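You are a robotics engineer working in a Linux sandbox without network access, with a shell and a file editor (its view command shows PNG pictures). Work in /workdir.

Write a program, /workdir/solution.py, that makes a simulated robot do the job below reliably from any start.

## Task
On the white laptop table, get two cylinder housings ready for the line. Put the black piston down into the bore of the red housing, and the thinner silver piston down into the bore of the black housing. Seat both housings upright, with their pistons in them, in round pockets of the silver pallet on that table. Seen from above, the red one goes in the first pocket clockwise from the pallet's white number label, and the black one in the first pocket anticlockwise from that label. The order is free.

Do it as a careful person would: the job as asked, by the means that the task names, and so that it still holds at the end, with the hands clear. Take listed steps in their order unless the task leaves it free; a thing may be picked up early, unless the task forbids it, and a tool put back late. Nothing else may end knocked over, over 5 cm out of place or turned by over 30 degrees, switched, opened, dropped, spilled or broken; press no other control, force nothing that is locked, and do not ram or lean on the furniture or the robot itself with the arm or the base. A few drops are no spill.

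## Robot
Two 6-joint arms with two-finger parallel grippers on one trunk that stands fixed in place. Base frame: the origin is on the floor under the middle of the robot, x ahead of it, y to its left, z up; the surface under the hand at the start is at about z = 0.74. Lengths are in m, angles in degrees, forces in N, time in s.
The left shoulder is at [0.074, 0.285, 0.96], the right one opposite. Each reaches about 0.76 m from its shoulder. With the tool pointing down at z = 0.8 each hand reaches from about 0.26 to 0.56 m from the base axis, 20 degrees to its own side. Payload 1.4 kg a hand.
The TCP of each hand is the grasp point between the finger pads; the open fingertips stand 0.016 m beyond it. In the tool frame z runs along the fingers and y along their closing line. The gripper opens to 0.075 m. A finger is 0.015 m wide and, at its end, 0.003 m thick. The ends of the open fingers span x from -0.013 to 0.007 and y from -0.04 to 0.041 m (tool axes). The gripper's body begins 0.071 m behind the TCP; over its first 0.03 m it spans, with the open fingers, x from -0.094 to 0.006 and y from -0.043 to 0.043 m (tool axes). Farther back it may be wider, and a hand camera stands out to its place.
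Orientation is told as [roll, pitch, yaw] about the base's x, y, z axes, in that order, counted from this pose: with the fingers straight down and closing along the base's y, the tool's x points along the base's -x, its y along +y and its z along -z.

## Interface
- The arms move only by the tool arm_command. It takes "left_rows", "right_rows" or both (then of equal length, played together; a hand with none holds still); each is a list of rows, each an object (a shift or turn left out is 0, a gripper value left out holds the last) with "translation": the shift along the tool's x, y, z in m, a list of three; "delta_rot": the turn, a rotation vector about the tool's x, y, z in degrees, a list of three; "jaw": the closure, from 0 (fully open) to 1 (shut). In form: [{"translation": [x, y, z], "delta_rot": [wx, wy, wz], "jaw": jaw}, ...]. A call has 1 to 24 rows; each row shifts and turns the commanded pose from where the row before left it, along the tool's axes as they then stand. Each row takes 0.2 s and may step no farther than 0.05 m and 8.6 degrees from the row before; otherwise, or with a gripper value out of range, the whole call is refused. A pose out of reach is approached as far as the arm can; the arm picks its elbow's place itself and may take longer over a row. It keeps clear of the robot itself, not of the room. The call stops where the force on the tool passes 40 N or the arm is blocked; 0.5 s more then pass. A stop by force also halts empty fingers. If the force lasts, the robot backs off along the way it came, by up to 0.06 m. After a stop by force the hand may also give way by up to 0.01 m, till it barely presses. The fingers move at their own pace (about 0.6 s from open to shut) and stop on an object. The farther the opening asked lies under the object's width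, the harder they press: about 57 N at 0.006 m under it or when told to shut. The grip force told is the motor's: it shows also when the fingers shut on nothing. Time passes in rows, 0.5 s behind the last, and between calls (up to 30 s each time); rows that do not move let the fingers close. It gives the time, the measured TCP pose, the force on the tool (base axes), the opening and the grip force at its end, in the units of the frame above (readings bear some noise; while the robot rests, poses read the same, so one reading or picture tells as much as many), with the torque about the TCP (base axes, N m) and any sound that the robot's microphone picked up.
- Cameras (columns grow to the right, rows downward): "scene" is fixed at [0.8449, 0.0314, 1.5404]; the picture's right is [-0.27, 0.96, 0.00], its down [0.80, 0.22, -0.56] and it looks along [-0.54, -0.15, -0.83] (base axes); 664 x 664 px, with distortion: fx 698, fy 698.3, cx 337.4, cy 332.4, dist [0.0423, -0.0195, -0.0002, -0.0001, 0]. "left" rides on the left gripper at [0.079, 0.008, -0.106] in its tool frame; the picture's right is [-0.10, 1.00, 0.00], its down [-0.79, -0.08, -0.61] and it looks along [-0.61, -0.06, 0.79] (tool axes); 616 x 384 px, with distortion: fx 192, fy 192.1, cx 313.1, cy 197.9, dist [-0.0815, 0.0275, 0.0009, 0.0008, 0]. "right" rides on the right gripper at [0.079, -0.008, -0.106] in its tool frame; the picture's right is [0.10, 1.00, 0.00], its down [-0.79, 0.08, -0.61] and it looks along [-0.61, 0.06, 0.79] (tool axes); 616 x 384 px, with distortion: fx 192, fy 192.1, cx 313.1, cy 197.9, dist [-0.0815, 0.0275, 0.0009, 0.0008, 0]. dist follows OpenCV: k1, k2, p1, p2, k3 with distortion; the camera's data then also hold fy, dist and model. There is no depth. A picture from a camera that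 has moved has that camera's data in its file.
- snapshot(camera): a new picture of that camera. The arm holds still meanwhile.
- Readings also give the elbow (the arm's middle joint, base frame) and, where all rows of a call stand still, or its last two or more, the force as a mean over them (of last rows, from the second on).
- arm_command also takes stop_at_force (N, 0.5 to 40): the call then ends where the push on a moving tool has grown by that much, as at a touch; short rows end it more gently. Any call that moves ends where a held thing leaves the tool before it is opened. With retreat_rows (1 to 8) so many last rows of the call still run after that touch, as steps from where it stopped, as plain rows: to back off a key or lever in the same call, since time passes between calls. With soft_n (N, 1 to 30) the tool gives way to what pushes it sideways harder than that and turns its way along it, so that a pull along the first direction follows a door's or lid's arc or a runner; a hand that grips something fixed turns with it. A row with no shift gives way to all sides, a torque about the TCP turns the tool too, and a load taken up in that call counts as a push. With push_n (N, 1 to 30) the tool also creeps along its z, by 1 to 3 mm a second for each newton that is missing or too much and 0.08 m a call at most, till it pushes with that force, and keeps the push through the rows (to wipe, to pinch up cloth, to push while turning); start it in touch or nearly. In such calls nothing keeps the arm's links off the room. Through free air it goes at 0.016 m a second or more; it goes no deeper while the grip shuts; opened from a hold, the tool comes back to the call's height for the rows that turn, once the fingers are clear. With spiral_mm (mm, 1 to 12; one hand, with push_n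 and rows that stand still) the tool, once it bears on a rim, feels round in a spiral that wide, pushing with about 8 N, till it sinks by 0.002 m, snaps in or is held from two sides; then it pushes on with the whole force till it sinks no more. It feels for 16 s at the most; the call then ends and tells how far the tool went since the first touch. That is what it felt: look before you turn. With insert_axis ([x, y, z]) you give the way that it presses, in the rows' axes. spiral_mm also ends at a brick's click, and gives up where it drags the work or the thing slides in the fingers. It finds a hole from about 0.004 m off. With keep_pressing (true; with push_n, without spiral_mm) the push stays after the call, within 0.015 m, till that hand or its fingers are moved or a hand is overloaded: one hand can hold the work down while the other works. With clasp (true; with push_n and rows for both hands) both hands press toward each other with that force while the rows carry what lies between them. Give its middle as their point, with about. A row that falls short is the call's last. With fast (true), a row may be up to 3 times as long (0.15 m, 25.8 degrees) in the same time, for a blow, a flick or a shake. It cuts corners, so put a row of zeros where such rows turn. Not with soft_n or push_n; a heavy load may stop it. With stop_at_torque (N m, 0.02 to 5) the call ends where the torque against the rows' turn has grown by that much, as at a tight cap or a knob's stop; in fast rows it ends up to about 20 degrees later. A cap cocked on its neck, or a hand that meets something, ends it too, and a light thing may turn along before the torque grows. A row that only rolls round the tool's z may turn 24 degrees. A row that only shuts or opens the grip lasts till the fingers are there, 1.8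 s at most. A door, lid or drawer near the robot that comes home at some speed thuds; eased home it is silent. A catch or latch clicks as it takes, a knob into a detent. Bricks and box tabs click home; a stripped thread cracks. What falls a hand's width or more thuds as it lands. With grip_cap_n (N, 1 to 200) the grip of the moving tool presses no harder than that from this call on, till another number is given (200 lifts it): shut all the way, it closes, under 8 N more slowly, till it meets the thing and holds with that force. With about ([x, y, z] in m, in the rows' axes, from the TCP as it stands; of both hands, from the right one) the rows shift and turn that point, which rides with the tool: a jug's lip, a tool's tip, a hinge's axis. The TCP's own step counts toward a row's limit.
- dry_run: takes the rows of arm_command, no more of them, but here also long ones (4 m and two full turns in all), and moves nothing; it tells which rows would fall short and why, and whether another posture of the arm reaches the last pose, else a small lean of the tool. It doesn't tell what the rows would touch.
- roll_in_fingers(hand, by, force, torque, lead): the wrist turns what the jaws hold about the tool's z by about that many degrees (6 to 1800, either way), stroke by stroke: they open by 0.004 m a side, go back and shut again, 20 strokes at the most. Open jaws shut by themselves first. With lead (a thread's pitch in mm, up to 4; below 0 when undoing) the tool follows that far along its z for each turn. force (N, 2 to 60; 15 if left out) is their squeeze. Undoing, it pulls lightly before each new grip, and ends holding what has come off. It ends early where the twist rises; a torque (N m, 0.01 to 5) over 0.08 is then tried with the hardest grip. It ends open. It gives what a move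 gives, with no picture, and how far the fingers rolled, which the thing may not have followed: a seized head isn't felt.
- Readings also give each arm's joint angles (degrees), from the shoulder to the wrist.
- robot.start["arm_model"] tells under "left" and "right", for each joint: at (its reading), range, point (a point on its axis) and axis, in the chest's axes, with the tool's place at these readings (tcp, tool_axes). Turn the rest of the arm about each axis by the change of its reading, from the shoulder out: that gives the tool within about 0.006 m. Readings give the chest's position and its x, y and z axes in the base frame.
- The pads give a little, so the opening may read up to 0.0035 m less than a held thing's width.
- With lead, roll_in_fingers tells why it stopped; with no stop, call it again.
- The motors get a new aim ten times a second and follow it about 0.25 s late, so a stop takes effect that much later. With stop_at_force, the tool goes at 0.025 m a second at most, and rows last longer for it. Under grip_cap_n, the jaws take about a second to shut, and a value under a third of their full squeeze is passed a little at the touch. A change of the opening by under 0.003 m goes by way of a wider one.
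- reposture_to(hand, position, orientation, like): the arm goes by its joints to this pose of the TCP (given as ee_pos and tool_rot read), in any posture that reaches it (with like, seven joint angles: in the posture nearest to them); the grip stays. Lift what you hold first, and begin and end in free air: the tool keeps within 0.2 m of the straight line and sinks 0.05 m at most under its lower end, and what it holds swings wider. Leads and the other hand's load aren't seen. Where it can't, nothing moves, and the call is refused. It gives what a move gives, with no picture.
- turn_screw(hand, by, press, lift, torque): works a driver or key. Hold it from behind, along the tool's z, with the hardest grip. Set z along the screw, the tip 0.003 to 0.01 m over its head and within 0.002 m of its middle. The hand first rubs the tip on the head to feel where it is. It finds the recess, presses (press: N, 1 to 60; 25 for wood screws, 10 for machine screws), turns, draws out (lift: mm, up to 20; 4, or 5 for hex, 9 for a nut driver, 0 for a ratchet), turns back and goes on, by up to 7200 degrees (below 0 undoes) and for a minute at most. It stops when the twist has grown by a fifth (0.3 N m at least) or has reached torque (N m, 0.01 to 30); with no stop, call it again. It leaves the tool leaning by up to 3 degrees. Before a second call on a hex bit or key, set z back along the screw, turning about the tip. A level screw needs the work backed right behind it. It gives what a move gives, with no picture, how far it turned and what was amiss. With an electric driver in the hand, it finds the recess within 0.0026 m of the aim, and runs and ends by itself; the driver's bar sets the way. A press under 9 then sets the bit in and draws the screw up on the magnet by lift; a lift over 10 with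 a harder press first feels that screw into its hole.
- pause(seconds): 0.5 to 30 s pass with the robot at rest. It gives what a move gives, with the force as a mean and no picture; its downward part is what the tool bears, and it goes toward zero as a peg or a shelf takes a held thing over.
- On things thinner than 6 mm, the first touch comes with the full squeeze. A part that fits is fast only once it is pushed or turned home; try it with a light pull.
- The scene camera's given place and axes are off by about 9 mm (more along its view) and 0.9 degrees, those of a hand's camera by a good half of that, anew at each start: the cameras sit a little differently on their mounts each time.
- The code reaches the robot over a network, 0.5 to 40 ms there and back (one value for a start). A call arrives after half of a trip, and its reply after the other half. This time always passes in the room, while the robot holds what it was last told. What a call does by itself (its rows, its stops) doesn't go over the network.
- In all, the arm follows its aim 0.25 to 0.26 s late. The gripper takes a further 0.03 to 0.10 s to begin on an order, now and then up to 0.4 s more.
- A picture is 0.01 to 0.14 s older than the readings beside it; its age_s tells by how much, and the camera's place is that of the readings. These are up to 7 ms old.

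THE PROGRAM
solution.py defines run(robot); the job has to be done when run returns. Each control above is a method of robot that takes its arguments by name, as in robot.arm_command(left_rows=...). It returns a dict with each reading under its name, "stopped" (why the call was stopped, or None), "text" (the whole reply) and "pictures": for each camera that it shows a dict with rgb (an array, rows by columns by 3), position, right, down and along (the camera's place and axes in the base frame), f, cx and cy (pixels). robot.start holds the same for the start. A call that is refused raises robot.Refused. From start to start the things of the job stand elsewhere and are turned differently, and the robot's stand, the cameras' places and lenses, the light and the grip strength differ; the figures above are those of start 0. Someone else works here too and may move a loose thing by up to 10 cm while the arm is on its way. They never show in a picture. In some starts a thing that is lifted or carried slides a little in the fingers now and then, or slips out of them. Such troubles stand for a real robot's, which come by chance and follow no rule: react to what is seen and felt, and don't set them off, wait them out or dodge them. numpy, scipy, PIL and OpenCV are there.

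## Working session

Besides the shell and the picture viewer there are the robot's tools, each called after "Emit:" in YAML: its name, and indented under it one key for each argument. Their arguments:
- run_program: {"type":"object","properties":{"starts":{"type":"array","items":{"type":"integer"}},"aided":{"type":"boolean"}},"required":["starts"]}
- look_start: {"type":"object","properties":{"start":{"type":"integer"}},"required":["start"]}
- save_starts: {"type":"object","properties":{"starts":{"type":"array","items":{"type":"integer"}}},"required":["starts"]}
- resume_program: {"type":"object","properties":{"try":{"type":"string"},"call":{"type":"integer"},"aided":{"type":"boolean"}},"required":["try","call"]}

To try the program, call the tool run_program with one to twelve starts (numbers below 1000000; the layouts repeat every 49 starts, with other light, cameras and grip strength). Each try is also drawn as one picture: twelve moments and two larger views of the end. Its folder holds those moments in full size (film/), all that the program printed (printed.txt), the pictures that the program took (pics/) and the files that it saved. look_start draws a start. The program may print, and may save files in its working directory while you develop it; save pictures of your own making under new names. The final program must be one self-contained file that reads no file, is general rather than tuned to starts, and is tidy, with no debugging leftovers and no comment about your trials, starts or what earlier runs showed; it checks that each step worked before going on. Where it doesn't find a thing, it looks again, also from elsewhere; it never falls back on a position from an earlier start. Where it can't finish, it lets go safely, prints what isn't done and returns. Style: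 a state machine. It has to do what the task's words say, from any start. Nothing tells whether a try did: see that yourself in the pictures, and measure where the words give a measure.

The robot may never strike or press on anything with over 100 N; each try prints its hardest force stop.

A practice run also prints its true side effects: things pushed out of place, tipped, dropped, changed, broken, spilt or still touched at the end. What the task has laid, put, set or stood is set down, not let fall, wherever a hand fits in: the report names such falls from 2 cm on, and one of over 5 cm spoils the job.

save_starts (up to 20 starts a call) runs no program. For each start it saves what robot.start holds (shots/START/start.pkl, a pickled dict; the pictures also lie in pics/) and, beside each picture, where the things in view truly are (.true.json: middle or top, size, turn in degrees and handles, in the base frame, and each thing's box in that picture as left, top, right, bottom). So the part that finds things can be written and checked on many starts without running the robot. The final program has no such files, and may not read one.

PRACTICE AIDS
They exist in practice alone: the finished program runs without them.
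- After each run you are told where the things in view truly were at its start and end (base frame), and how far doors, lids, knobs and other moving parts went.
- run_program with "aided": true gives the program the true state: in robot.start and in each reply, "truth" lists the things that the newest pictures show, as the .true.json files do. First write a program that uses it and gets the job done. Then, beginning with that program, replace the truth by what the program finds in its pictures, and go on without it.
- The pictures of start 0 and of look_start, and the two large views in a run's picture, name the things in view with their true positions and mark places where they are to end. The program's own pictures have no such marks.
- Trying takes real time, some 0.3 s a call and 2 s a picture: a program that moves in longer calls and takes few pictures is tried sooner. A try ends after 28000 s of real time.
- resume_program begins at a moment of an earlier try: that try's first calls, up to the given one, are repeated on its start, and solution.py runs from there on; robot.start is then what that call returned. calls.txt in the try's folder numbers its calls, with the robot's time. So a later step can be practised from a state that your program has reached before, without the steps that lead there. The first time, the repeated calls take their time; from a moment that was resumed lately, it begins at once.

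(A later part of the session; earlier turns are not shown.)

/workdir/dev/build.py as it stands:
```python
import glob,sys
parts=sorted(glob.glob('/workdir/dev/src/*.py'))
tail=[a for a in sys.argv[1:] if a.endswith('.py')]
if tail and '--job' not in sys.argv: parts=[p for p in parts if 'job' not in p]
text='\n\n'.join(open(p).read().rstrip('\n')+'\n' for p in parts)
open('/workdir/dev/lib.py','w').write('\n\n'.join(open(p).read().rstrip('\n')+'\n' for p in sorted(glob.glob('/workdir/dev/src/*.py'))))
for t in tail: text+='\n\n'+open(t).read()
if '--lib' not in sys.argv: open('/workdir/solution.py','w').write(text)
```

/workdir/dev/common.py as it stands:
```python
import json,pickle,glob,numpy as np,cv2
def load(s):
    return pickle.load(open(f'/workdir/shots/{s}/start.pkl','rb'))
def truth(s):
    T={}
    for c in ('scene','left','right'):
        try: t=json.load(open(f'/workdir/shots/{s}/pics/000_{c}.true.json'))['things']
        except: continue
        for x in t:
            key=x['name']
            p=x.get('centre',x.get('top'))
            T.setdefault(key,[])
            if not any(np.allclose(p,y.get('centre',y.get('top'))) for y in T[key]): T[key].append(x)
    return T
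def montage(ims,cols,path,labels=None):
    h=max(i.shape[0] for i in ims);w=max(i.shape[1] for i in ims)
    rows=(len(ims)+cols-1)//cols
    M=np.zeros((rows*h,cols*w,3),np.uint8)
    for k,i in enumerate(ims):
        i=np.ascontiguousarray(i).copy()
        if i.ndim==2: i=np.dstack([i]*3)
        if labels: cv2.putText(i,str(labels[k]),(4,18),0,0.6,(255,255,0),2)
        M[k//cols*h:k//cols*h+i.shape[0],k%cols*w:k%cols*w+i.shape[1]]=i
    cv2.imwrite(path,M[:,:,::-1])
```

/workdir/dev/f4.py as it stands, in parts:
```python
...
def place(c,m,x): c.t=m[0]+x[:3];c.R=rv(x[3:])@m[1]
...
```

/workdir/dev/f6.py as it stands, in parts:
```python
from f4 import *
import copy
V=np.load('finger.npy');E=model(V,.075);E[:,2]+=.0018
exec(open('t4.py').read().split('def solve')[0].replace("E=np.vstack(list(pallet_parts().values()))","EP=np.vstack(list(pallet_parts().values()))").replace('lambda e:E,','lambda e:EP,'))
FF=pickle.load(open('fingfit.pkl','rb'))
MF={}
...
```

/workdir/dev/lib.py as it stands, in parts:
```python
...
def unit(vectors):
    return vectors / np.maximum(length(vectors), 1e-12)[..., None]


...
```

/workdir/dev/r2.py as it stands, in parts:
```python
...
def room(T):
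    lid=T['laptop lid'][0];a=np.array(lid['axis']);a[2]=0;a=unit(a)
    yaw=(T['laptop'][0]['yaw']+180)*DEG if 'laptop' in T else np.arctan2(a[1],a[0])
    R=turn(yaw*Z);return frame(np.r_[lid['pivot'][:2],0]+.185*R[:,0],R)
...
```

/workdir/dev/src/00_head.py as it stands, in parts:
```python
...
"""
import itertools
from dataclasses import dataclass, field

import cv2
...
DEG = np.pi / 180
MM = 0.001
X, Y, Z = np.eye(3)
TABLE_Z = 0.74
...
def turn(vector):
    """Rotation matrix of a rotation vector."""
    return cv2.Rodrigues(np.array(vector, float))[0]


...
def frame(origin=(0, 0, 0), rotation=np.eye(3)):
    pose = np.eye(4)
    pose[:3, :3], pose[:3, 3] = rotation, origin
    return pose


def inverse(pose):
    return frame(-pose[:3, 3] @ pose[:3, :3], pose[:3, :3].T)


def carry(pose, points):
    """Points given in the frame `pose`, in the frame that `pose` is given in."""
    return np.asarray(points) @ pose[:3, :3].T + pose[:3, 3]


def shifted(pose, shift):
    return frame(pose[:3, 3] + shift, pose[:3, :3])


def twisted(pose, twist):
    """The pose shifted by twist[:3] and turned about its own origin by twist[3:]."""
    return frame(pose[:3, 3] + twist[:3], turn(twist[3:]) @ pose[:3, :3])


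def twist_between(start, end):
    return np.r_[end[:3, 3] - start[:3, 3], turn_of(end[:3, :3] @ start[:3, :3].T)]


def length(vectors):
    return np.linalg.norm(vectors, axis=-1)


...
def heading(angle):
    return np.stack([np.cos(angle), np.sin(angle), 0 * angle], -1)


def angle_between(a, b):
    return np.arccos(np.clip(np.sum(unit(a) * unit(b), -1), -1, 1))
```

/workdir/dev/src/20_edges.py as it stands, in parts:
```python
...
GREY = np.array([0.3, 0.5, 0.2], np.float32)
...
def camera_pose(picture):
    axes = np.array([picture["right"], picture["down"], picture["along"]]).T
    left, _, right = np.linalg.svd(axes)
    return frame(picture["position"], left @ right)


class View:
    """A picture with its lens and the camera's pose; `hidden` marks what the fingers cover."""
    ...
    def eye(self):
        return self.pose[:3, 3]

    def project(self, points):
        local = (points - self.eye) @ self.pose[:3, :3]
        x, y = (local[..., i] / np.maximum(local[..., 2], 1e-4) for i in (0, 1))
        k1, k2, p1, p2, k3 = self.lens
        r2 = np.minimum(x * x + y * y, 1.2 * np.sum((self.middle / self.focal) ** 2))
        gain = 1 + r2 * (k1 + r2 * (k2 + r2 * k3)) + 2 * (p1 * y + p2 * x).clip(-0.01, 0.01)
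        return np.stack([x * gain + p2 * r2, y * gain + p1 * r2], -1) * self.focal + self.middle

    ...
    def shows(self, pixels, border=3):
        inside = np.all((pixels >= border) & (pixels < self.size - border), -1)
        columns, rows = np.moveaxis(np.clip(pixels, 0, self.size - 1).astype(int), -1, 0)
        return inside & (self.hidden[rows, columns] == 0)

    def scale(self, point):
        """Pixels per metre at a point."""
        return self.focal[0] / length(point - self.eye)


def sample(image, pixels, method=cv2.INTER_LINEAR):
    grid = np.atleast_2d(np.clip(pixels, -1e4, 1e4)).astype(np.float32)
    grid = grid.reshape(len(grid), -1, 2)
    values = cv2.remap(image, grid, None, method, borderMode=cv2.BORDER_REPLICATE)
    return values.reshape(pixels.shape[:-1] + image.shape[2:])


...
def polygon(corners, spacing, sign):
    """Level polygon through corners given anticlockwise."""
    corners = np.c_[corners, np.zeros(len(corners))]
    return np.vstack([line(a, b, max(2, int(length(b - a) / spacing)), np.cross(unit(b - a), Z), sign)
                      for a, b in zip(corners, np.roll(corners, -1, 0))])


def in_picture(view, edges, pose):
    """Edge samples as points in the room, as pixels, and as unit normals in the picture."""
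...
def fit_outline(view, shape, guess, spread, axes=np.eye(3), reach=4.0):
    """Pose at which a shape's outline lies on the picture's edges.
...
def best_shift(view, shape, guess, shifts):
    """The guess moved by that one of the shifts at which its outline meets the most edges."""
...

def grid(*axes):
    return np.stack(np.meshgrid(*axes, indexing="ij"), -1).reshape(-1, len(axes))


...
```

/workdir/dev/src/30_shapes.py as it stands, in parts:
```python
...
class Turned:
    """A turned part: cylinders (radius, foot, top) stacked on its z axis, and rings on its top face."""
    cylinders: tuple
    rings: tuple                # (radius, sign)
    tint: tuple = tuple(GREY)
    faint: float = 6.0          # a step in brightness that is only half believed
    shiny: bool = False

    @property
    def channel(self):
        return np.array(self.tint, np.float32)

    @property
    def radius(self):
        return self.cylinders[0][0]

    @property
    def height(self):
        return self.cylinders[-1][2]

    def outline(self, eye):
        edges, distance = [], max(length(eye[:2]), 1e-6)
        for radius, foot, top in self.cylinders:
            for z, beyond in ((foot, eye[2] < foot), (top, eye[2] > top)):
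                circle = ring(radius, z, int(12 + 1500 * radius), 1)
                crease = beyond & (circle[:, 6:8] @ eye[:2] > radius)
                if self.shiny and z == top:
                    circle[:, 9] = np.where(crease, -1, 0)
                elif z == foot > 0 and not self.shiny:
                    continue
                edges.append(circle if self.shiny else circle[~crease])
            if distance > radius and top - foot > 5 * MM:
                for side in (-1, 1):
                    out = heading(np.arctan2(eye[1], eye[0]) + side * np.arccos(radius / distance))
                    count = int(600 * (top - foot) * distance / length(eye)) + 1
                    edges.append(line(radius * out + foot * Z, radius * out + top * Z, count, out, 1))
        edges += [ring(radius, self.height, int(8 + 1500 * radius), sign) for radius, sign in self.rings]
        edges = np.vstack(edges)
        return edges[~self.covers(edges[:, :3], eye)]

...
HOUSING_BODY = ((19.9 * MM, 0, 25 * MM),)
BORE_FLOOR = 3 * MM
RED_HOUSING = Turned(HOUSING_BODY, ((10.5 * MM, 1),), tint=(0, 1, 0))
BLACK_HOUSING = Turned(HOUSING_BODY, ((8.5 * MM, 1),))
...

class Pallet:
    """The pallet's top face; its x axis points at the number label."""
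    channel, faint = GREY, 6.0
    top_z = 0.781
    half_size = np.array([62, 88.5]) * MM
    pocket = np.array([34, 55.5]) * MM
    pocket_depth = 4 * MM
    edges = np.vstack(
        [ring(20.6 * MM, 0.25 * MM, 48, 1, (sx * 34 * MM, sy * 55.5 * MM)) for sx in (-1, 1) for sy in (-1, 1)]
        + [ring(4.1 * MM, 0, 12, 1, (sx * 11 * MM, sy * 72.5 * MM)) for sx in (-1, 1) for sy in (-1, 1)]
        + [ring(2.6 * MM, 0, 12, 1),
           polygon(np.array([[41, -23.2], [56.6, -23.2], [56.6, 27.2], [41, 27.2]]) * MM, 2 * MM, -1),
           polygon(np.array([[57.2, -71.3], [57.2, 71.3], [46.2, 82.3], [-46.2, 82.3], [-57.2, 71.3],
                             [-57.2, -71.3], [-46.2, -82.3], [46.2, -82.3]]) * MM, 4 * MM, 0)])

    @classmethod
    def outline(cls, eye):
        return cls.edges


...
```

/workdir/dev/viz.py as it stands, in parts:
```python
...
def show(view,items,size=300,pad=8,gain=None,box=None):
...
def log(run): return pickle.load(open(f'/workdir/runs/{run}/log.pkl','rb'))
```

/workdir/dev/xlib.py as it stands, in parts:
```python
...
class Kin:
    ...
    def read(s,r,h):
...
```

```bash
cd /workdir/dev; python - <<'E'
import re
s=open('src/00_head.py').read()
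s=s.replace("import itertools\nfrom dataclasses import dataclass, field\n","import copy\nimport itertools\nfrom dataclasses import dataclass\n")
s+='''

def bearing(vector):
    return np.arctan2(vector[1], vector[0])


def levelled(pose, z):
    """The level pose at height z that has this pose's place and heading."""
    return frame([*pose[:2, 3], z], turn(bearing(pose[:2, 0]) * Z))


def upright_to(axis):
    """The shortest rotation that takes z to an axis."""
    return turn(heading(bearing(axis) + 90 * DEG) * angle_between(Z, axis))


def tilt_of(pose):
    return angle_between(pose[:3, 2], Z)


def grid(*axes):
    return np.stack(np.meshgrid(*axes, indexing="ij"), -1).reshape(-1, len(axes))


def span(half, step):
    count = int(round(half / step))
    return np.arange(-count, count + 1) * step
'''
open('src/00_head.py','w').write(s)
s=open('src/20_edges.py').read()
s=s[:s.index("def grid(*axes)")].rstrip()+"\n"
s=s.replace('''    grid = np.atleast_2d(np.clip(pixels, -1e4, 1e4)).astype(np.float32)
    grid = grid.reshape(len(grid), -1, 2)
    values = cv2.remap(image, grid, None, method, borderMode=cv2.BORDER_REPLICATE)
''','''    rows = np.atleast_2d(np.clip(pixels, -1e4, 1e4)).astype(np.float32)
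    values = cv2.remap(image, rows.reshape(len(rows), -1, 2), None, method, borderMode=cv2.BORDER_REPLICATE)
''')
open('src/20_edges.py','w').write(s)
s=open('src/30_shapes.py').read()
s=s.replace('''    cylinders: tuple
    rings: tuple                # (radius, sign)
    tint: tuple = tuple(GREY)
    faint: float = 6.0          # a step in brightness that is only half believed
    shiny: bool = False

    @property
    def channel(self):
        return np.array(self.tint, np.float32)
''','''    colour: str
    kind: str
    cylinders: tuple
    rings: tuple                # (radius, sign)

    def __str__(self):
        return f"{self.colour} {self.kind}"

    @property
    def shiny(self):
        return self.colour == "silver"

    @property
    def channel(self):
        """The mix of colours in which its edges show best."""
        return Y.astype(np.float32) if self.colour == "red" else GREY

    @property
    def faint(self):
        """A step in brightness that is only half believed."""
        return 3.0 if self.shiny else 6.0
''')
s=s.replace('''    def outline(self, eye):
        edges, distance = [], max(length(eye[:2]), 1e-6)
''','''    def middle(self, pose):
        return carry(pose, 0.5 * self.height * Z)

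    def lowest(self, pose):
        """Height of its lowest point."""
        rise = pose[2, 2]
        spread = np.sqrt(max(1 - rise ** 2, 0))
        return pose[2, 3] + min(z * rise - radius * spread for radius, *ends in self.cylinders for z in ends)

    def resting(self, place, axis, floor):
        """Its pose with the middle over a place, the axis as given and the lowest point on a floor."""
        pose = frame(np.array([*place[:2], 0]) - 0.5 * self.height * axis, upright_to(axis))
        return shifted(pose, (floor - self.lowest(pose)) * Z)

    def resting_axes(self):
        """The ways it can come to rest: upright, upside down, on its side, or leaning on something."""
        (radius, _, disc_top), (top_radius, _, top) = self.cylinders[0], self.cylinders[-1]
        tilts = [(0, 1), (180 * DEG, 1), (90 * DEG + np.arctan2(radius - top_radius, top - disc_top), 16)]
        if self.kind == "housing":
            tilts.append((22 * DEG, 8))
        return [np.sin(tilt) * heading(2 * np.pi * k / count) + np.cos(tilt) * Z
                for tilt, count in tilts for k in range(count)]

    def outline(self, eye):
        edges, distance = [], max(length(eye[:2]), 1e-6)
''')
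a=s.index("RED_HOUSING = ");b=s.index("class Pallet")
s=s[:a]+'''ROD = (4 * MM, 3 * MM, 24 * MM)
RED_HOUSING = Turned("red", "housing", HOUSING_BODY, ((10.4 * MM, 1), (12.7 * MM, -1)))
BLACK_HOUSING = Turned("black", "housing", HOUSING_BODY, ((8.5 * MM, 1), (11.7 * MM, -1)))
SILVER_HOUSING = Turned("silver", "housing", HOUSING_BODY, ((10.4 * MM, 1), (12.7 * MM, -1)))
BLACK_PISTON = Turned("black", "piston", ((10 * MM, 0, 3 * MM), ROD), ())
SILVER_PISTON = Turned("silver", "piston", ((8 * MM, 0, 3 * MM), ROD), ((2.2 * MM, 1),))
PARTS = (RED_HOUSING, BLACK_HOUSING, SILVER_HOUSING, BLACK_PISTON, SILVER_PISTON)


class Cell:
    """The fixed furniture, in a frame on the table under the end of the laptop's hinge.

    x runs along the hinge away from the laptop, y toward the front of the keyboard.
    """
    channel, faint = GREY, 8.0
    table = np.array([[-570, -404], [410, -370], [385, 435], [-595, 401]]) * MM
    paper = np.array([[111, -298], [407, -288], [400, -77], [104, -87]]) * MM
    laptop = np.array([[-370, -12], [0, -12], [0, 250], [-370, 250]]) * MM
    laptop_height = 24 * MM
    lead = np.array([[35, 162], [100, 167], [190, 182], [250, 187], [310, 181], [370, 159], [430, 118]]) * MM
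    work_middle = np.array([180, 130, 0]) * MM

    @classmethod
    def outline(cls, eye):
        laptop = polygon(cls.laptop, 5 * MM, 1)
        laptop = laptop[laptop[:, 1] > cls.laptop[0, 1] + MM]
        laptop[:, 2] = cls.laptop_height * (np.sum((eye - laptop[:, :3]) * laptop[:, 6:9], 1) < 0)
        table = polygon(cls.table, 8 * MM, -1)
        return np.vstack([laptop, table[table[:, 0] > -0.1], polygon(cls.paper, 8 * MM, -1)])


'''+s[b:]
open('src/30_shapes.py','w').write(s)
E
cat > src/50_find.py <<'E'
# ---------------------------------------------------------------- finding things

def level_picture(view, image, centre, half, step, z):
    """The picture as it would look from straight above for things at height z, and what of it shows."""
    offsets = span(half, step)
    places = np.stack(np.broadcast_arrays(centre[0] + offsets, centre[1] + offsets[:, None], z), -1)
    pixels = view.project(places)
    return sample(image, pixels), view.shows(pixels, 1), places


def match_pattern(level, places, pattern, yaw_step):
    """The level pose at which a square pattern, turned about its middle, best matches a level picture."""
    middle, matches = len(pattern) // 2, []
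    for yaw in np.arange(0, 360, yaw_step):
        turning = cv2.getRotationMatrix2D((middle, middle), -float(yaw), 1)
        scores = cv2.matchTemplate(level, cv2.warpAffine(pattern, turning, pattern.shape[:2]), cv2.TM_CCORR)
        _, score, _, (column, row) = cv2.minMaxLoc(scores)
        matches.append((score, yaw, row + middle, column + middle))
    _, yaw, row, column = max(matches)
    return frame(places[row, column], turn(yaw * DEG * Z))


def fine_detail(image):
    return np.clip(image - cv2.medianBlur(cv2.medianBlur(image, 5), 5), -0.12, 0.12)


def pallet_pattern(step):
    x, y = np.meshgrid(*[span(0.09, step / 3)] * 2)
    pocket = np.hypot(np.abs(x) - Pallet.pocket[0], np.abs(y) - Pallet.pocket[1]) - 21 * MM
    shade = -0.35 * np.exp(np.minimum(pocket, 0) / (3 * MM)) * (pocket < 0)
    shade -= 0.4 * (np.hypot(np.abs(x) - 11 * MM, np.abs(y) - 72.5 * MM) < 4 * MM) + 0.8 * (np.hypot(x, y) < 3 * MM)
    across, along = np.abs(x - 48.7 * MM), np.abs(y - 2 * MM)
    shade += 0.35 * ((across < 7.7 * MM) & (along < 25 * MM)) - 0.8 * ((across < 3 * MM) & (along < 21 * MM))
    shade = cv2.blur(shade.astype(np.float32), (3, 3))[::3, ::3]
    return cv2.GaussianBlur(fine_detail(np.ascontiguousarray(shade)), (0, 0), 0.7)


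def search_pallet(view, centre, half, z=Pallet.top_z):
    """Fit of the pallet's pockets, screws and label where they match best within `half` of a place."""
    step = 2 * MM
    grey = cv2.GaussianBlur(view.rgb @ GREY, (0, 0), 0.6)
    level, shown, places = level_picture(view, grey, centre, half + 0.09, step, z)
    guess = match_pattern(fine_detail(np.log(level + 15)) * shown, places, pallet_pattern(step), 4)
    fits = [fit_outline(view, Pallet, pose, [0.02] * 3 + [0.1] * 3, reach=6)
            for pose in (guess, twisted(guess, np.r_[0, 0, 0, np.pi * Z]))]
    return max(fits, key=lambda fit: fit.support)


def search_cell(view):
    """Fit of the laptop, the paper and the table's edges, starting from the green lead and the dark laptop."""
    step, half = 5 * MM, 0.4
    level, shown, places = level_picture(view, np.log(view.rgb + 10), 0.35 * X, 0.45 + half, step, TABLE_Z + 8 * MM)
    green = cv2.GaussianBlur((level @ np.float32([-0.5, 1, -0.5]) - 0.15).clip(0, 0.3), (0, 0), 1)
    detail = np.tanh(3 * (level @ GREY - cv2.GaussianBlur(level @ GREY, (0, 0), 4)))
    middle = int(round(half / step))
    lead, laptop = np.zeros((2, 2 * middle + 1, 2 * middle + 1), np.float32)
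    drawn = [np.round((points - Cell.work_middle[:2]) / step + middle).astype(np.int32) for points in (Cell.lead, Cell.laptop)]
    cv2.polylines(lead, drawn[:1], False, 30.0, 2)
    cv2.fillConvexPoly(laptop, drawn[1], -1.0)
    pattern = np.dstack([lead, laptop - cv2.GaussianBlur(laptop, (0, 0), 4)])
    guess = match_pattern(np.dstack([green, detail]) * shown[..., None], places, pattern, 2)
    guess = levelled(guess @ frame(-Cell.work_middle), TABLE_Z)
    return fit_outline(view, Cell, guess, [0.012] * 3 + [1.2 * DEG] * 3, reach=9)


def striking_places(view, part, centre, half, floor):
    """Places where something of the part's colour and size stands out from its surroundings, best first."""
    step, around = 2 * MM, part.radius + 16 * MM
    logs = np.log(cv2.GaussianBlur(view.rgb, (0, 0), 0.7) + 15)
    if part.colour == "red":
        signal = logs[..., 0] - logs[..., 1]
    elif part.colour == "black":
        signal = -logs.max(-1)
    else:
        signal = np.hypot(*np.gradient(logs @ GREY)).clip(0, 0.05)
    level, shown, places = level_picture(view, signal, centre, half + around, step, floor + 10 * MM)
    level[~shown] = np.median(level[shown]) if shown.any() else 0
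    rim = np.abs(np.hypot(*np.meshgrid(*[span(around + 4 * MM, step)] * 2)) - around) < 4 * MM
    inner = cv2.GaussianBlur(level, (0, 0), 0.5 * part.radius / step)
    outer = cv2.filter2D(level, -1, np.float32(rim / rim.sum()))
    score = np.log((inner + 0.003) / (outer + 0.003)) if part.shiny else inner - outer
    peaks = (score == cv2.dilate(score, np.ones((9, 9), np.uint8))) & (score > 0.2) & shown
    return places[peaks][np.argsort(-score[peaks])]


def colour_at(view, part, pose):
    """Name of the colour that shows inside the part's outline at this pose."""
    edges = part.outline(carry(inverse(pose), view.eye))
    _, pixels, normals = in_picture(view, edges, pose)
    visible = view.shows(pixels)
    if not visible.any():
        return None
    inside = np.median(sample(view.rgb, pixels - 1.5 * normals)[visible], 0) + 5
    outside = np.percentile(sample(view.rgb, pixels + 3 * normals)[visible] @ GREY, 85) + 5
    if inside[0] > 1.5 * inside[1]:
        return "red"
    if inside[1] > 1.25 * max(inside[0], inside[2]):
        return "green"
    return "black" if inside @ GREY < 0.42 * outside else "silver"


def fit_part(view, part, guesses, half, tilt=2 * DEG, rise=4 * MM):
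    """The best fit of a part within `half` of any of these poses, or None if it isn't to be seen there."""
    step = max(half / 14, 1.1 / view.scale(guesses[0][:3, 3]))
    shifts = grid(span(half, step), span(half, step), [0])
    starts = sorted((best_shift(view, part, guess, shifts) for guess in guesses), key=lambda start: -start[1])
    fits = [fit_outline(view, part, pose, [5 * MM, 5 * MM, rise, tilt, tilt, tilt], reach=2.5)
            for pose, score in starts[:6] if score > 0.6 * starts[0][1]]
    fits = [fit for fit in fits if believable(view, part, fit)]
    return max(fits, key=lambda fit: fit.support, default=None)


def believable(view, part, fit):
    return fit.seen > 0.5 and fit.support > (0.25 if part.shiny else 0.35) and colour_at(view, part, fit.pose) == part.colour


def fit_resting(view, part, place, half, floor):
    """The part near a place: standing upright if that fits well, else however it fits best."""
    poses = [part.resting(place, axis, floor) for axis in part.resting_axes()]
    upright, other = fit_part(view, part, poses[:1], half), fit_part(view, part, poses[1:], half, 8 * DEG)
    if upright and (other is None or upright.support > 0.85 * other.support):
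        return upright
    return other
E
python build.py --lib; cat > d1.py <<'E'
from viz import *
from r2 import room
import time
for s in range(60):
    T=truth(s);p=load(s)['pictures']['scene'];v=View(p,camera_pose(p))
    t0=time.time();f=search_cell(v);t1=time.time()
    mid=f.pose@frame(Cell.work_middle);C=levelled(mid,TABLE_Z);v.pose=C@inverse(mid)@v.pose;C=C@frame(-Cell.work_middle)
    fp=search_pallet(v,carry(C,Cell.work_middle),.4);t2=time.time()
    o=f"{s} cell {f.support:.2f} {f.seen:.2f} pallet {fp.support:.2f} z {(fp.pose[2,3]-.781)*1000:.0f} t {t1-t0:.1f} {t2-t1:.1f}"
    if 'laptop lid' in T:
        Rm=shifted(room(T),.74*Z);e=twist_between(Rm,C);o+=f" err {e[:2]*1000} {e[5]/DEG:.1f}"
        if 'carrier pallet' in T:
            t=T['carrier pallet'][0];P=frame([*t['centre'][:2],.781],turn(t['yaw']*DEG*Z));e=twist_between(inverse(Rm)@P,inverse(C)@fp.pose);o+=f" rel {e[:2]*1000} {e[5]/DEG:.1f}"
    print(o)
E
python d1.py
```

```text
0 cell 0.35 0.69 pallet 0.75 z -0 t 1.8 0.3 err [ 0.34 -6.75] 1.0 rel [-0.83 -3.31] -0.4
1 cell 0.31 0.52 pallet 0.75 z -20 t 1.7 0.3 err [17.93 -9.33] 0.7 rel [-6.11 21.83] -0.1
2 cell 0.60 0.52 pallet 0.68 z 2 t 1.7 0.3 err [-13.45  18.13] 0.8 rel [ 1.55 -2.56] -0.2
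3 cell 0.68 0.63 pallet 0.69 z -2 t 1.7 0.3 err [15.64 -8.59] -0.2 rel [1.84 1.57] -0.3
4 cell 0.43 0.61 pallet 0.81 z -1 t 1.7 0.3 err [-0.54 -5.21] 0.3 rel [-1.77  2.21] -0.5
5 cell 0.32 0.63 pallet 0.63 z -16 t 1.7 0.3 err [23.25 11.13] -0.1 rel [-20.4    7.19] -179.1
6 cell 0.46 0.59 pallet 0.77 z -3 t 1.7 0.3 err [11.9  5.2] 0.4
7 cell 0.48 0.98 pallet 0.78 z -10 t 1.7 0.3 err [-22.6   -4.68] -0.5 rel [-3.71 -4.02] -0.5
8 cell 0.38 0.71 pallet 0.74 z -4 t 1.7 0.3 err [8.65 4.5 ] -0.0 rel [-2.73 -1.63] -0.0
9 cell 0.30 0.48 pallet 0.72 z -15 t 1.8 0.4 err [21.54 -4.47] -1.7 rel [-19.33  16.67] 0.9
10 cell 0.57 0.56 pallet 0.79 z -4 t 1.9 0.3 err [13.86 -7.42] 0.6 rel [1.62 1.4 ] 0.5
11 cell 0.50 0.57 pallet 0.75 z -4 t 1.8 0.3 err [-15.06  15.73] -0.2 rel [1.55 3.79] 0.1
12 cell 0.51 0.72 pallet 0.72 z 0 t 1.7 0.3 err [-1.32 -4.15] 0.1 rel [ 0.03 -0.78] 179.7
13 cell 0.61 0.47 pallet 0.66 z 0 t 1.7 0.3 err [13.36 -6.93] 0.3 rel [ 0.34 -1.09] -0.0
14 cell 0.51 0.67 pallet 0.80 z -3 t 1.8 0.3 err [-4.38 14.73] 0.4 rel [0.33 1.14] -0.3
15 cell 0.65 0.59 pallet 0.77 z -3 t 1.8 0.3 err [-3.78  6.92] 0.1 rel [1.05 0.94] -0.4
16 cell 0.17 0.71 pallet 0.77 z -30 t 1.7 0.3 err [41.92 30.26] 4.6 rel [ -6.97 -27.45] -3.0
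17 cell 0.43 0.69 pallet 0.74 z -7 t 1.8 0.3 err [ 1.04 -3.68] -0.3 rel [-1.12  4.78] 0.0
18 cell 0.69 0.47 pallet 0.66 z -1 t 1.8 0.3 err [ 7.49 -8.47] 0.8 rel [0.48 1.21] -0.2
19 cell 0.38 0.56 pallet 0.74 z -2 t 1.7 0.3 err [-4.45 12.01] -0.3 rel [-0.09 -1.91] -0.7
20 cell 0.46 0.66 pallet 0.78 z -3 t 1.7 0.3 err [13.35  8.04] 0.6 rel [0.17 0.27] 0.1
21 cell 0.50 0.72 pallet 0.75 z 3 t 1.7 0.3 err [ 8.36 18.64] 0.0 rel [ 1.36 -1.95] -0.3
22 cell 0.44 0.65 pallet 0.76 z 1 t 1.7 0.3 err [ 6.23 18.42] -0.5
23 cell 0.42 0.63 pallet 0.74 z -2 t 1.7 0.3 err [-2.88 -1.52] 0.3 rel [-0.32 -1.17] -0.1
24 cell 0.52 0.97 pallet 0.78 z -8 t 1.7 0.3 err [-11.9   11.87] -0.2 rel [-3.31 -6.26] -0.0
25 cell 0.50 0.54 pallet 0.66 z -4 t 1.7 0.3 err [-3.44  7.11] -0.7 rel [0.33 2.56] -0.2
26 cell 0.35 0.46 pallet 0.72 z -5 t 1.8 0.3 err [7.06 3.91] 1.0 rel [-2.16  4.45] -1.6
27 cell 0.62 0.49 pallet 0.78 z -1 t 1.9 0.3 err [-4.23 11.32] -0.8 rel [ 0.65 -0.79] 0.3
28 cell 0.31 0.51 pallet 0.73 z -8 t 1.9 0.4 err [16.56 22.09] 0.9 rel [-13.87   2.22] -1.1
29 cell 0.40 0.82 pallet 0.77 z -6 t 2.0 0.3 err [-8.43 19.53] -0.8 rel [-3.41 -1.8 ] -0.2
30 cell 0.40 0.68 pallet 0.78 z 3 t 2.1 0.3 err [  8.24 -12.  ] 0.4 rel [ 1.03 -1.52] -0.8
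31 cell 0.46 1.00 pallet 0.81 z -9 t 1.8 0.3 err [-19.56  -5.45] -0.8 rel [-3.58 -2.71] 0.1
32 cell 0.47 0.67 pallet 0.80 z -9 t 1.8 0.4 err [-16.51 -23.57] -0.8 rel [-4.23 -2.09] 0.6
33 cell 0.52 0.47 pallet 0.69 z -6 t 1.9 0.3 err [ 2.02 -2.35] 0.4
34 cell 0.50 0.50 pallet 0.77 z -4 t 1.8 0.3 err [13.82  5.22] 0.1 rel [0.75 0.33] 0.1
35 cell 0.40 0.56 pallet 0.74 z -1 t 1.8 0.3 err [-4.89 13.61] 0.1 rel [ 0.94 -1.18] -0.3
36 cell 0.42 0.57 pallet 0.76 z 0 t 1.8 0.3 err [3.16 1.66] 0.1 rel [-0.81 -0.63] -0.5
37 cell 0.40 0.62 pallet 0.79 z -3 t 1.8 0.3 err [ 9.81 -6.17] 0.3 rel [-0.61  2.31] -0.3
38 cell 0.60 0.54 pallet 0.76 z -2 t 1.9 0.3
39 cell 0.53 0.55 pallet 0.75 z -3 t 1.8 0.3 err [7.67 5.62] 0.6 rel [0.   0.43] -0.3
40 cell 0.32 0.59 pallet 0.68 z -8 t 1.8 0.3 err [11.85 19.85] 0.2 rel [-11.46   3.22] -1.0
41 cell 0.57 0.61 pallet 0.74 z -2 t 2.0 0.3 err [-11.8   11.33] 0.3 rel [0.57 1.04] 0.0
42 cell 0.48 0.64 pallet 0.72 z -3 t 1.9 0.3 err [-1.58  3.95] 0.8 rel [-0.56  1.93] -0.0
43 cell 0.39 0.70 pallet 0.79 z -4 t 2.0 0.3 err [-13.07   8.21] 0.3 rel [-1.18 -1.  ] -0.8
44 cell 0.29 0.66 pallet 0.69 z -3 t 1.8 0.3 err [ 2.72 25.66] -0.0 rel [-12.81  -1.41] -1.1
45 cell 0.46 0.47 pallet 0.71 z -3 t 1.8 0.3 err [-8.87  9.14] -1.3 rel [-0.21  3.53] 0.3
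46 cell 0.48 0.58 pallet 0.74 z -4 t 1.8 0.3 err [ -6.46 -11.76] 0.6 rel [0.5  3.02] -0.5
47 cell 0.50 0.66 pallet 0.73 z -7 t 1.8 0.3 err [-1.47 -5.69] 0.2 rel [-0.13  7.55] -0.2
48 cell 0.44 0.55 pallet 0.73 z -5 t 1.9 0.3 err [15.45 -0.21] -0.4 rel [-1.56  5.83] -1.0
49 cell 0.37 0.60 pallet 0.75 z -4 t 1.9 0.4 err [ 0.62 -0.62] 1.5 rel [-1.05  0.33] -0.2
50 cell 0.29 0.63 pallet 0.77 z -2 t 1.8 0.3 err [20.37 -0.63] 0.4 rel [-13.21  -2.9 ] 0.1
51 cell 0.36 0.57 pallet 0.78 z -5 t 1.8 0.3 err [-4.76  1.98] 1.2 rel [0.   0.68] -0.5
52 cell 0.39 0.68 pallet 0.77 z -3 t 1.8 0.4 err [4.58 6.78] 0.1 rel [-1.21 -0.36] -0.7
53 cell 0.47 0.65 pallet 0.82 z -1 t 1.7 0.3 err [-24.01 -17.89] 0.0 rel [-1.29  2.17] -0.4
54 cell 0.50 0.58 pallet 0.77 z 2 t 1.7 0.3 err [-6.87 -6.68] 0.5 rel [ 0.78 -0.79] -0.1
55 cell 0.47 0.56 pallet 0.70 z -4 t 1.7 0.3 err [-14.29   8.64] 0.1 rel [-0.27  0.55] -0.1
56 cell 0.44 0.75 pallet 0.73 z 1 t 1.8 0.3 err [12.1   1.33] 0.5 rel [-0.08 -1.73] 0.3
57 cell 0.55 0.53 pallet 0.68 z -4 t 1.8 0.3 err [17.18 -3.83] 0.1 rel [0.74 1.76] 0.4
58 cell 0.46 0.70 pallet 0.75 z -1 t 1.8 0.3 err [ 8.89 14.62] -0.4 rel [0.78 0.38] -0.8
59 cell 0.44 0.83 pallet 0.74 z -12 t 1.8 0.3 err [ 7.85 -1.34] 1.0 rel [-2.44 -6.27] 0.4
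```

```bash
cd /workdir/dev; cat > d2.py <<'E'
from viz import *
ims=[]
S=(1,9,16,28,44,31)
for s in S:
    p=load(s)['pictures']['scene'];v=View(p,camera_pose(p));f=search_cell(v)
    ims.append(show(v,[(Cell,f.pose)],500,box=(332,332,332)))
montage(ims,3,'/workdir/pics/m.png',S)
E
python d2.py
```

```text
(no output)
```

View /workdir/pics/m.png

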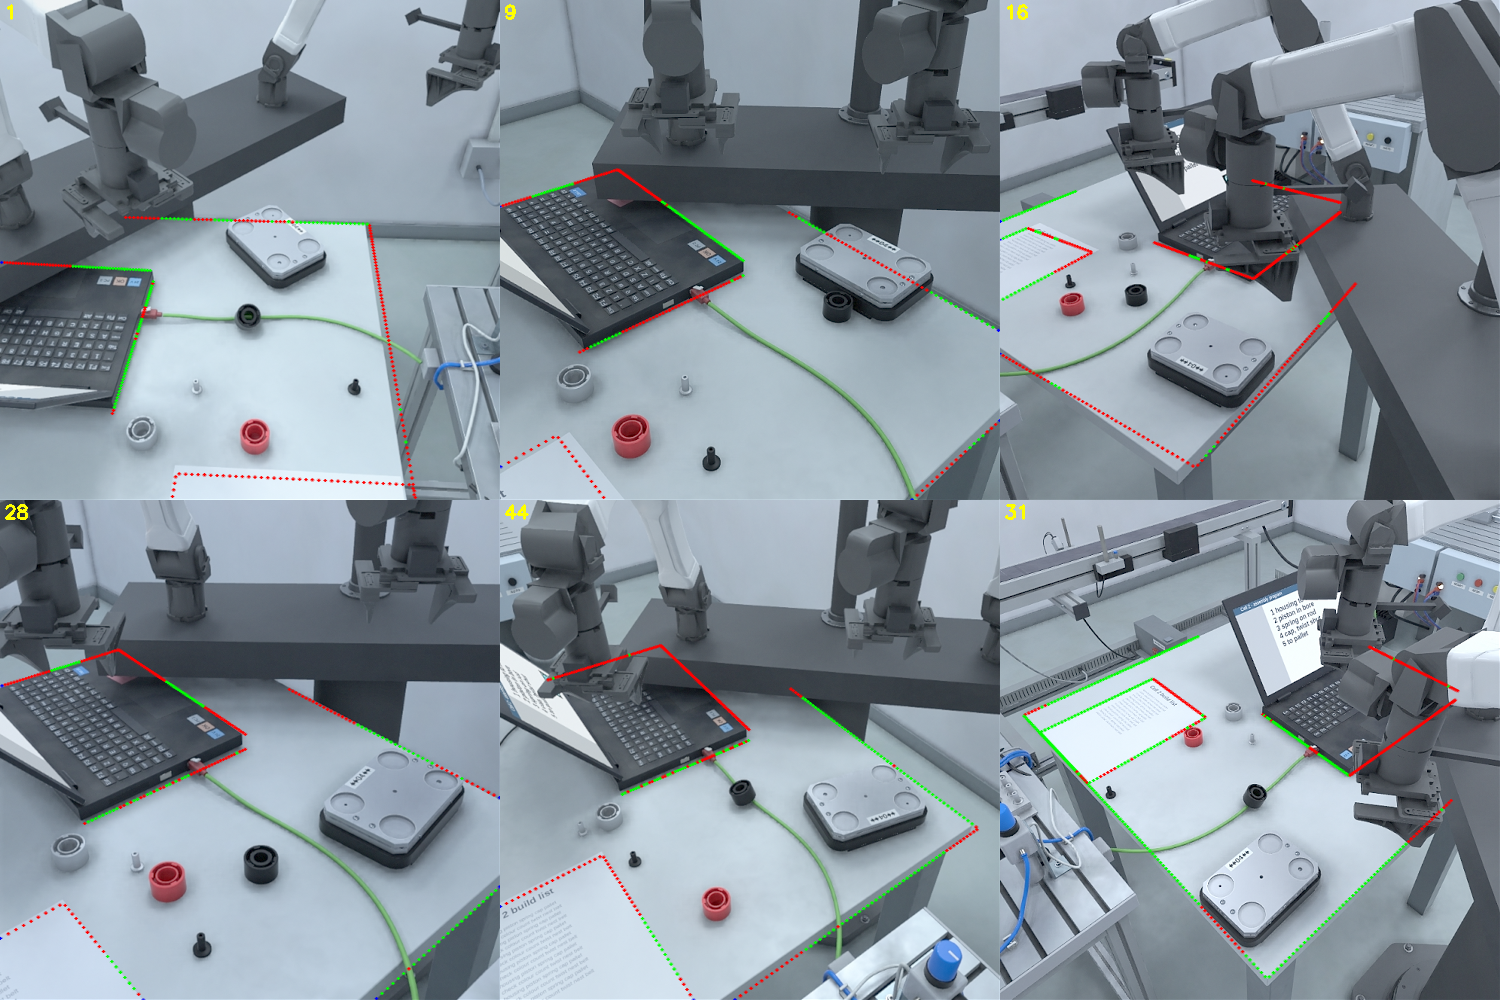

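```bash
cd /workdir/dev; python - <<'E'
s=open('src/50_find.py').read()
s=s.replace('''    guess = levelled(guess @ frame(-Cell.work_middle), TABLE_Z)
    return fit_outline(view, Cell, guess, [0.012] * 3 + [1.2 * DEG] * 3, reach=9)
''','''    guesses = [levelled(guess @ frame(-Cell.work_middle @ turn(-yaw * Z), turn(yaw * Z)), TABLE_Z) for yaw in span(3 * DEG, DEG)]
    shifts = grid(span(0.024, 2 * MM), span(0.024, 2 * MM), span(0.012, 0.012))
    guess, _ = max((best_shift(view, Cell, guess, shifts) for guess in guesses), key=lambda start: start[1])
    return fit_outline(view, Cell, guess, [0.008] * 3 + [0.7 * DEG] * 3, reach=3.5)
''')
s=s.replace('''    fits = [fit_outline(view, Pallet, pose, [0.02] * 3 + [0.1] * 3, reach=6)
            for pose in (guess, twisted(guess, np.r_[0, 0, 0, np.pi * Z]))]
    return max(fits, key=lambda fit: fit.support)
''','''    pose = fit_outline(view, Pallet, guess, [0.02] * 3 + [0.1] * 3, reach=6).pose
    pose = max((pose, pose @ frame(rotation=turn(np.pi * Z))), key=lambda pose: lettering(view, pose))
    return fit_outline(view, Pallet, pose, [0.01] * 3 + [0.05] * 3, reach=2.5)


def lettering(view, pose):
    """How much the brightness changes along the line on which this pose of the pallet has its label."""
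    pixels = view.project(carry(pose, grid(48.7 * MM + span(2 * MM, MM), 2 * MM + span(20 * MM, MM), [0])))
    grey = sample(view.rgb @ GREY, pixels)[view.shows(pixels)]
    return np.std(np.log(grey + 15)) if len(grey) > 20 else 0.1
''')
open('src/50_find.py','w').write(s)
E
python build.py --lib; cat > d1.py <<'E'
from viz import *
from r2 import room
import time
out={}
for s in range(60):
    T=truth(s);p=load(s)['pictures']['scene'];v=View(p,camera_pose(p))
    t0=time.time();f=search_cell(v);t1=time.time()
    mid=f.pose@frame(Cell.work_middle);C=levelled(mid,TABLE_Z);v.pose=C@inverse(mid)@v.pose;C=C@frame(-Cell.work_middle)
    fp=search_pallet(v,carry(C,Cell.work_middle),.4);t2=time.time();out[s]=(v.pose,C,fp.pose)
    o=f"{s} cell {f.support:.2f} pal {fp.support:.2f} z {(fp.pose[2,3]-.781)*1000:.0f} let {lettering(v,fp.pose):.2f} {lettering(v,fp.pose@frame(rotation=turn(np.pi*Z))):.2f}"
    if 'laptop lid' in T:
        Rm=shifted(room(T),.74*Z)
        if 'carrier pallet' in T:
            t=T['carrier pallet'][0];P=frame([*t['centre'][:2],.781],turn(t['yaw']*DEG*Z));e=twist_between(inverse(Rm)@P,inverse(C)@fp.pose);o+=f" rel {length(e[:2])*1000:.0f} {e[5]/DEG:.1f}"
    print(o,end=' | ' if s%2==0 else '\n')
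pickle.dump(out,open('cells.pkl','wb'));print(t1-t0)
E
python d1.py
```

```text
0 cell 0.35 pal 0.75 z -0 let 0.36 0.01 rel 3 -0.3 | 1 cell 0.55 pal 0.75 z -3 let 0.19 0.01 rel 2 0.1
2 cell 0.60 pal 0.68 z 2 let 0.25 0.03 rel 3 -0.2 | 3 cell 0.68 pal 0.69 z -2 let 0.22 0.01 rel 3 -0.3
4 cell 0.44 pal 0.81 z -1 let 0.29 0.02 rel 3 -0.5 | 5 cell 0.48 pal 0.60 z 3 let 0.34 0.01 rel 1 0.1
6 cell 0.46 pal 0.77 z -3 let 0.40 0.01 | 7 cell 0.48 pal 0.78 z -10 let 0.29 0.02 rel 5 -0.5
8 cell 0.38 pal 0.74 z -4 let 0.34 0.01 rel 3 -0.0 | 9 cell 0.42 pal 0.72 z -9 let 0.36 0.04 rel 17 0.0
10 cell 0.52 pal 0.79 z 6 let 0.28 0.01 rel 4 0.1 | 11 cell 0.50 pal 0.75 z -4 let 0.34 0.01 rel 4 0.1
12 cell 0.51 pal 0.71 z 0 let 0.32 0.03 rel 1 -0.3 | 13 cell 0.51 pal 0.66 z 4 let 0.36 0.01 rel 5 -0.4
14 cell 0.51 pal 0.80 z -3 let 0.32 0.01 rel 1 -0.3 | 15 cell 0.65 pal 0.77 z -3 let 0.44 0.03 rel 1 -0.4
16 cell 0.46 pal 0.77 z -7 let 0.40 0.01 rel 7 0.3 | 17 cell 0.43 pal 0.74 z -7 let 0.40 0.01 rel 5 0.0
18 cell 0.69 pal 0.66 z -1 let 0.39 0.01 rel 1 -0.2 | 19 cell 0.42 pal 0.74 z -8 let 0.42 0.03 rel 5 0.1
20 cell 0.46 pal 0.78 z -3 let 0.35 0.07 rel 0 0.1 | 21 cell 0.50 pal 0.75 z 3 let 0.39 0.02 rel 2 -0.3
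22 cell 0.44 pal 0.76 z 1 let 0.21 0.00 | 23 cell 0.42 pal 0.74 z -2 let 0.50 0.06 rel 1 -0.1
24 cell 0.52 pal 0.78 z -8 let 0.45 0.01 rel 7 -0.0 | 25 cell 0.50 pal 0.66 z -4 let 0.39 0.02 rel 3 -0.2
26 cell 0.51 pal 0.72 z -12 let 0.53 0.02 rel 17 -0.5 | 27 cell 0.62 pal 0.78 z -1 let 0.58 0.03 rel 1 0.3
28 cell 0.44 pal 0.73 z 2 let 0.35 0.01 rel 2 -0.7 | 29 cell 0.40 pal 0.77 z -6 let 0.38 0.01 rel 4 -0.2
30 cell 0.44 pal 0.78 z 2 let 0.48 0.01 rel 1 -0.7 | 31 cell 0.46 pal 0.81 z -9 let 0.49 0.04 rel 5 0.1
32 cell 0.46 pal 0.80 z -11 let 0.38 0.01 rel 8 0.5 | 33 cell 0.52 pal 0.69 z -0 let 0.30 0.00
34 cell 0.50 pal 0.77 z -4 let 0.25 0.01 rel 1 0.0 | 35 cell 0.40 pal 0.74 z -1 let 0.43 0.02 rel 2 -0.3
36 cell 0.56 pal 0.76 z 2 let 0.41 0.04 rel 1 -0.5 | 37 cell 0.40 pal 0.79 z -2 let 0.28 0.01 rel 2 -0.3
38 cell 0.61 pal 0.76 z 3 let 0.31 0.02 | 39 cell 0.44 pal 0.75 z 3 let 0.42 0.05 rel 2 -0.5
40 cell 0.33 pal 0.68 z -4 let 0.27 0.01 rel 2 -1.0 | 41 cell 0.57 pal 0.74 z -2 let 0.44 0.05 rel 1 0.0
42 cell 0.48 pal 0.72 z -4 let 0.45 0.00 rel 2 -0.1 | 43 cell 0.39 pal 0.79 z -4 let 0.42 0.02 rel 2 -0.8
44 cell 0.39 pal 0.69 z -1 let 0.34 0.01 rel 2 -1.0 | 45 cell 0.46 pal 0.71 z -3 let 0.55 0.02 rel 4 0.3
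46 cell 0.48 pal 0.74 z -4 let 0.34 0.00 rel 3 -0.5 | 47 cell 0.50 pal 0.73 z -7 let 0.29 0.02 rel 8 -0.2
48 cell 0.45 pal 0.72 z 22 let 0.31 0.00 rel 25 -0.3 | 49 cell 0.37 pal 0.75 z -2 let 0.54 0.01 rel 1 -0.2
50 cell 0.42 pal 0.77 z 2 let 0.37 0.01 rel 1 -0.1 | 51 cell 0.36 pal 0.78 z -5 let 0.39 0.01 rel 1 -0.5
52 cell 0.38 pal 0.77 z -2 let 0.47 0.01 rel 1 -0.6 | 53 cell 0.47 pal 0.82 z -1 let 0.27 0.01 rel 3 -0.4
54 cell 0.57 pal 0.77 z 2 let 0.29 0.01 rel 8 0.3 | 55 cell 0.47 pal 0.70 z -4 let 0.32 0.01 rel 1 -0.1
56 cell 0.44 pal 0.73 z -0 let 0.45 0.01 rel 2 0.5 | 57 cell 0.57 pal 0.68 z 3 let 0.29 0.01 rel 4 0.2
58 cell 0.46 pal 0.76 z -1 let 0.20 0.01 rel 1 -0.7 | 59 cell 0.44 pal 0.74 z -12 let 0.42 0.01 rel 7 0.4
3.3302438259124756
```

```bash
cd /workdir/dev; cat > d3.py <<'E'
from viz import *
C=pickle.load(open('cells.pkl','rb'))
segs={'tab far':(Cell.table[0]*.4+Cell.table[1]*.6,Cell.table[1],0),'tab end a':(Cell.table[1],(Cell.table[1]+Cell.table[2])/2,0),'tab end b':((Cell.table[1]+Cell.table[2])/2,Cell.table[2],0),'tab near':(Cell.table[2],Cell.table[3]*.4+Cell.table[2]*.6,0),
 'pap0':(*Cell.paper[:2],0),'pap2':(*Cell.paper[2:4],0),'pap3':(Cell.paper[3],Cell.paper[0],0),'lap side':(*Cell.laptop[1:3],0),'lap front':(Cell.laptop[2],Cell.laptop[2]*.6+Cell.laptop[3]*.4,.024)}
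for nm,(a,b,z) in segs.items():
  for half in (0,1):
    a3,b3=np.r_[a,z],np.r_[b,z];n=np.cross(unit(b3-a3),Z);R=[];D=[]
    for s,(cam,cell,pal) in C.items():
        if s in(9,26,48): continue
        p=load(s)['pictures']['scene'];v=View(p,cam);eye=carry(inverse(cell),v.eye)
        t=np.linspace(.05,.45,20)+.5*half;P=a3+t[:,None]*(b3-a3);o=np.arange(-10,10.1,.5)*MM
        px=v.project(carry(cell,P[:,None]+o[:,None]*n))
        if not v.shows(px).all(): continue
        if nm=='lap front' and eye[1]>.25: continue
        pr=np.median(sample(v.light@GREY,px,cv2.INTER_CUBIC),0);g=np.gradient(pr)*(1 if 'lap' in nm else -1);R.append(o[g.argmax()]*1000)
        if 'tab' in nm and (eye-a3)@n>.25:
            zz=np.arange(8,50,.5)*MM;px=v.project(carry(cell,P[:,None]-zz[:,None]*Z));pr=np.median(sample(v.light@GREY,px),0);g=np.gradient(pr);k=np.abs(g).argmax();D.append(zz[k]*1000*np.sign(g[k]))
    print(nm,half,len(R),np.percentile(R,[25,50,75]) if R else '',np.sort(D).round())
E
python d3.py
```

```text
tab far 0 5 [-0.5  0.5  0.5] []
tab far 1 2 [1.12 1.25 1.38] []
tab end a 0 2 [0. 0. 0.] []
tab end a 1 9 [0. 0. 0.] [-8.]
tab end b 0 51 [0. 0. 0.] [-30. -28. -26. -26. -26.  -8.  26.  28.  36.  46.]
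tab end b 1 46 [0. 0. 0.] [-30. -29. -28. -28. -28. -28. -27. -27. -27.  28.  36.]
tab near 0 50 [-1.  0.  0.] [35.]
tab near 1 57 [0.  0.5 1. ] [26. 34. 36.]
pap0 0 5 [-0.5  0.   0. ] []
pap0 1 3 [0.   0.   0.25] []
pap2 0 33 [-0.5 -0.5  0. ] []
pap2 1 50 [0.  0.5 1. ] []
pap3 0 33 [0.  0.  0.5] []
pap3 1 8 [1.25 1.5  2.  ] []
lap side 0 57 [-0.5  1.   6. ] []
lap side 1 57 [1. 4. 6.] []
lap front 0 47 [-1.5  -1.   -0.25] []
lap front 1 47 [-0.5 -0.5  0. ] []
```

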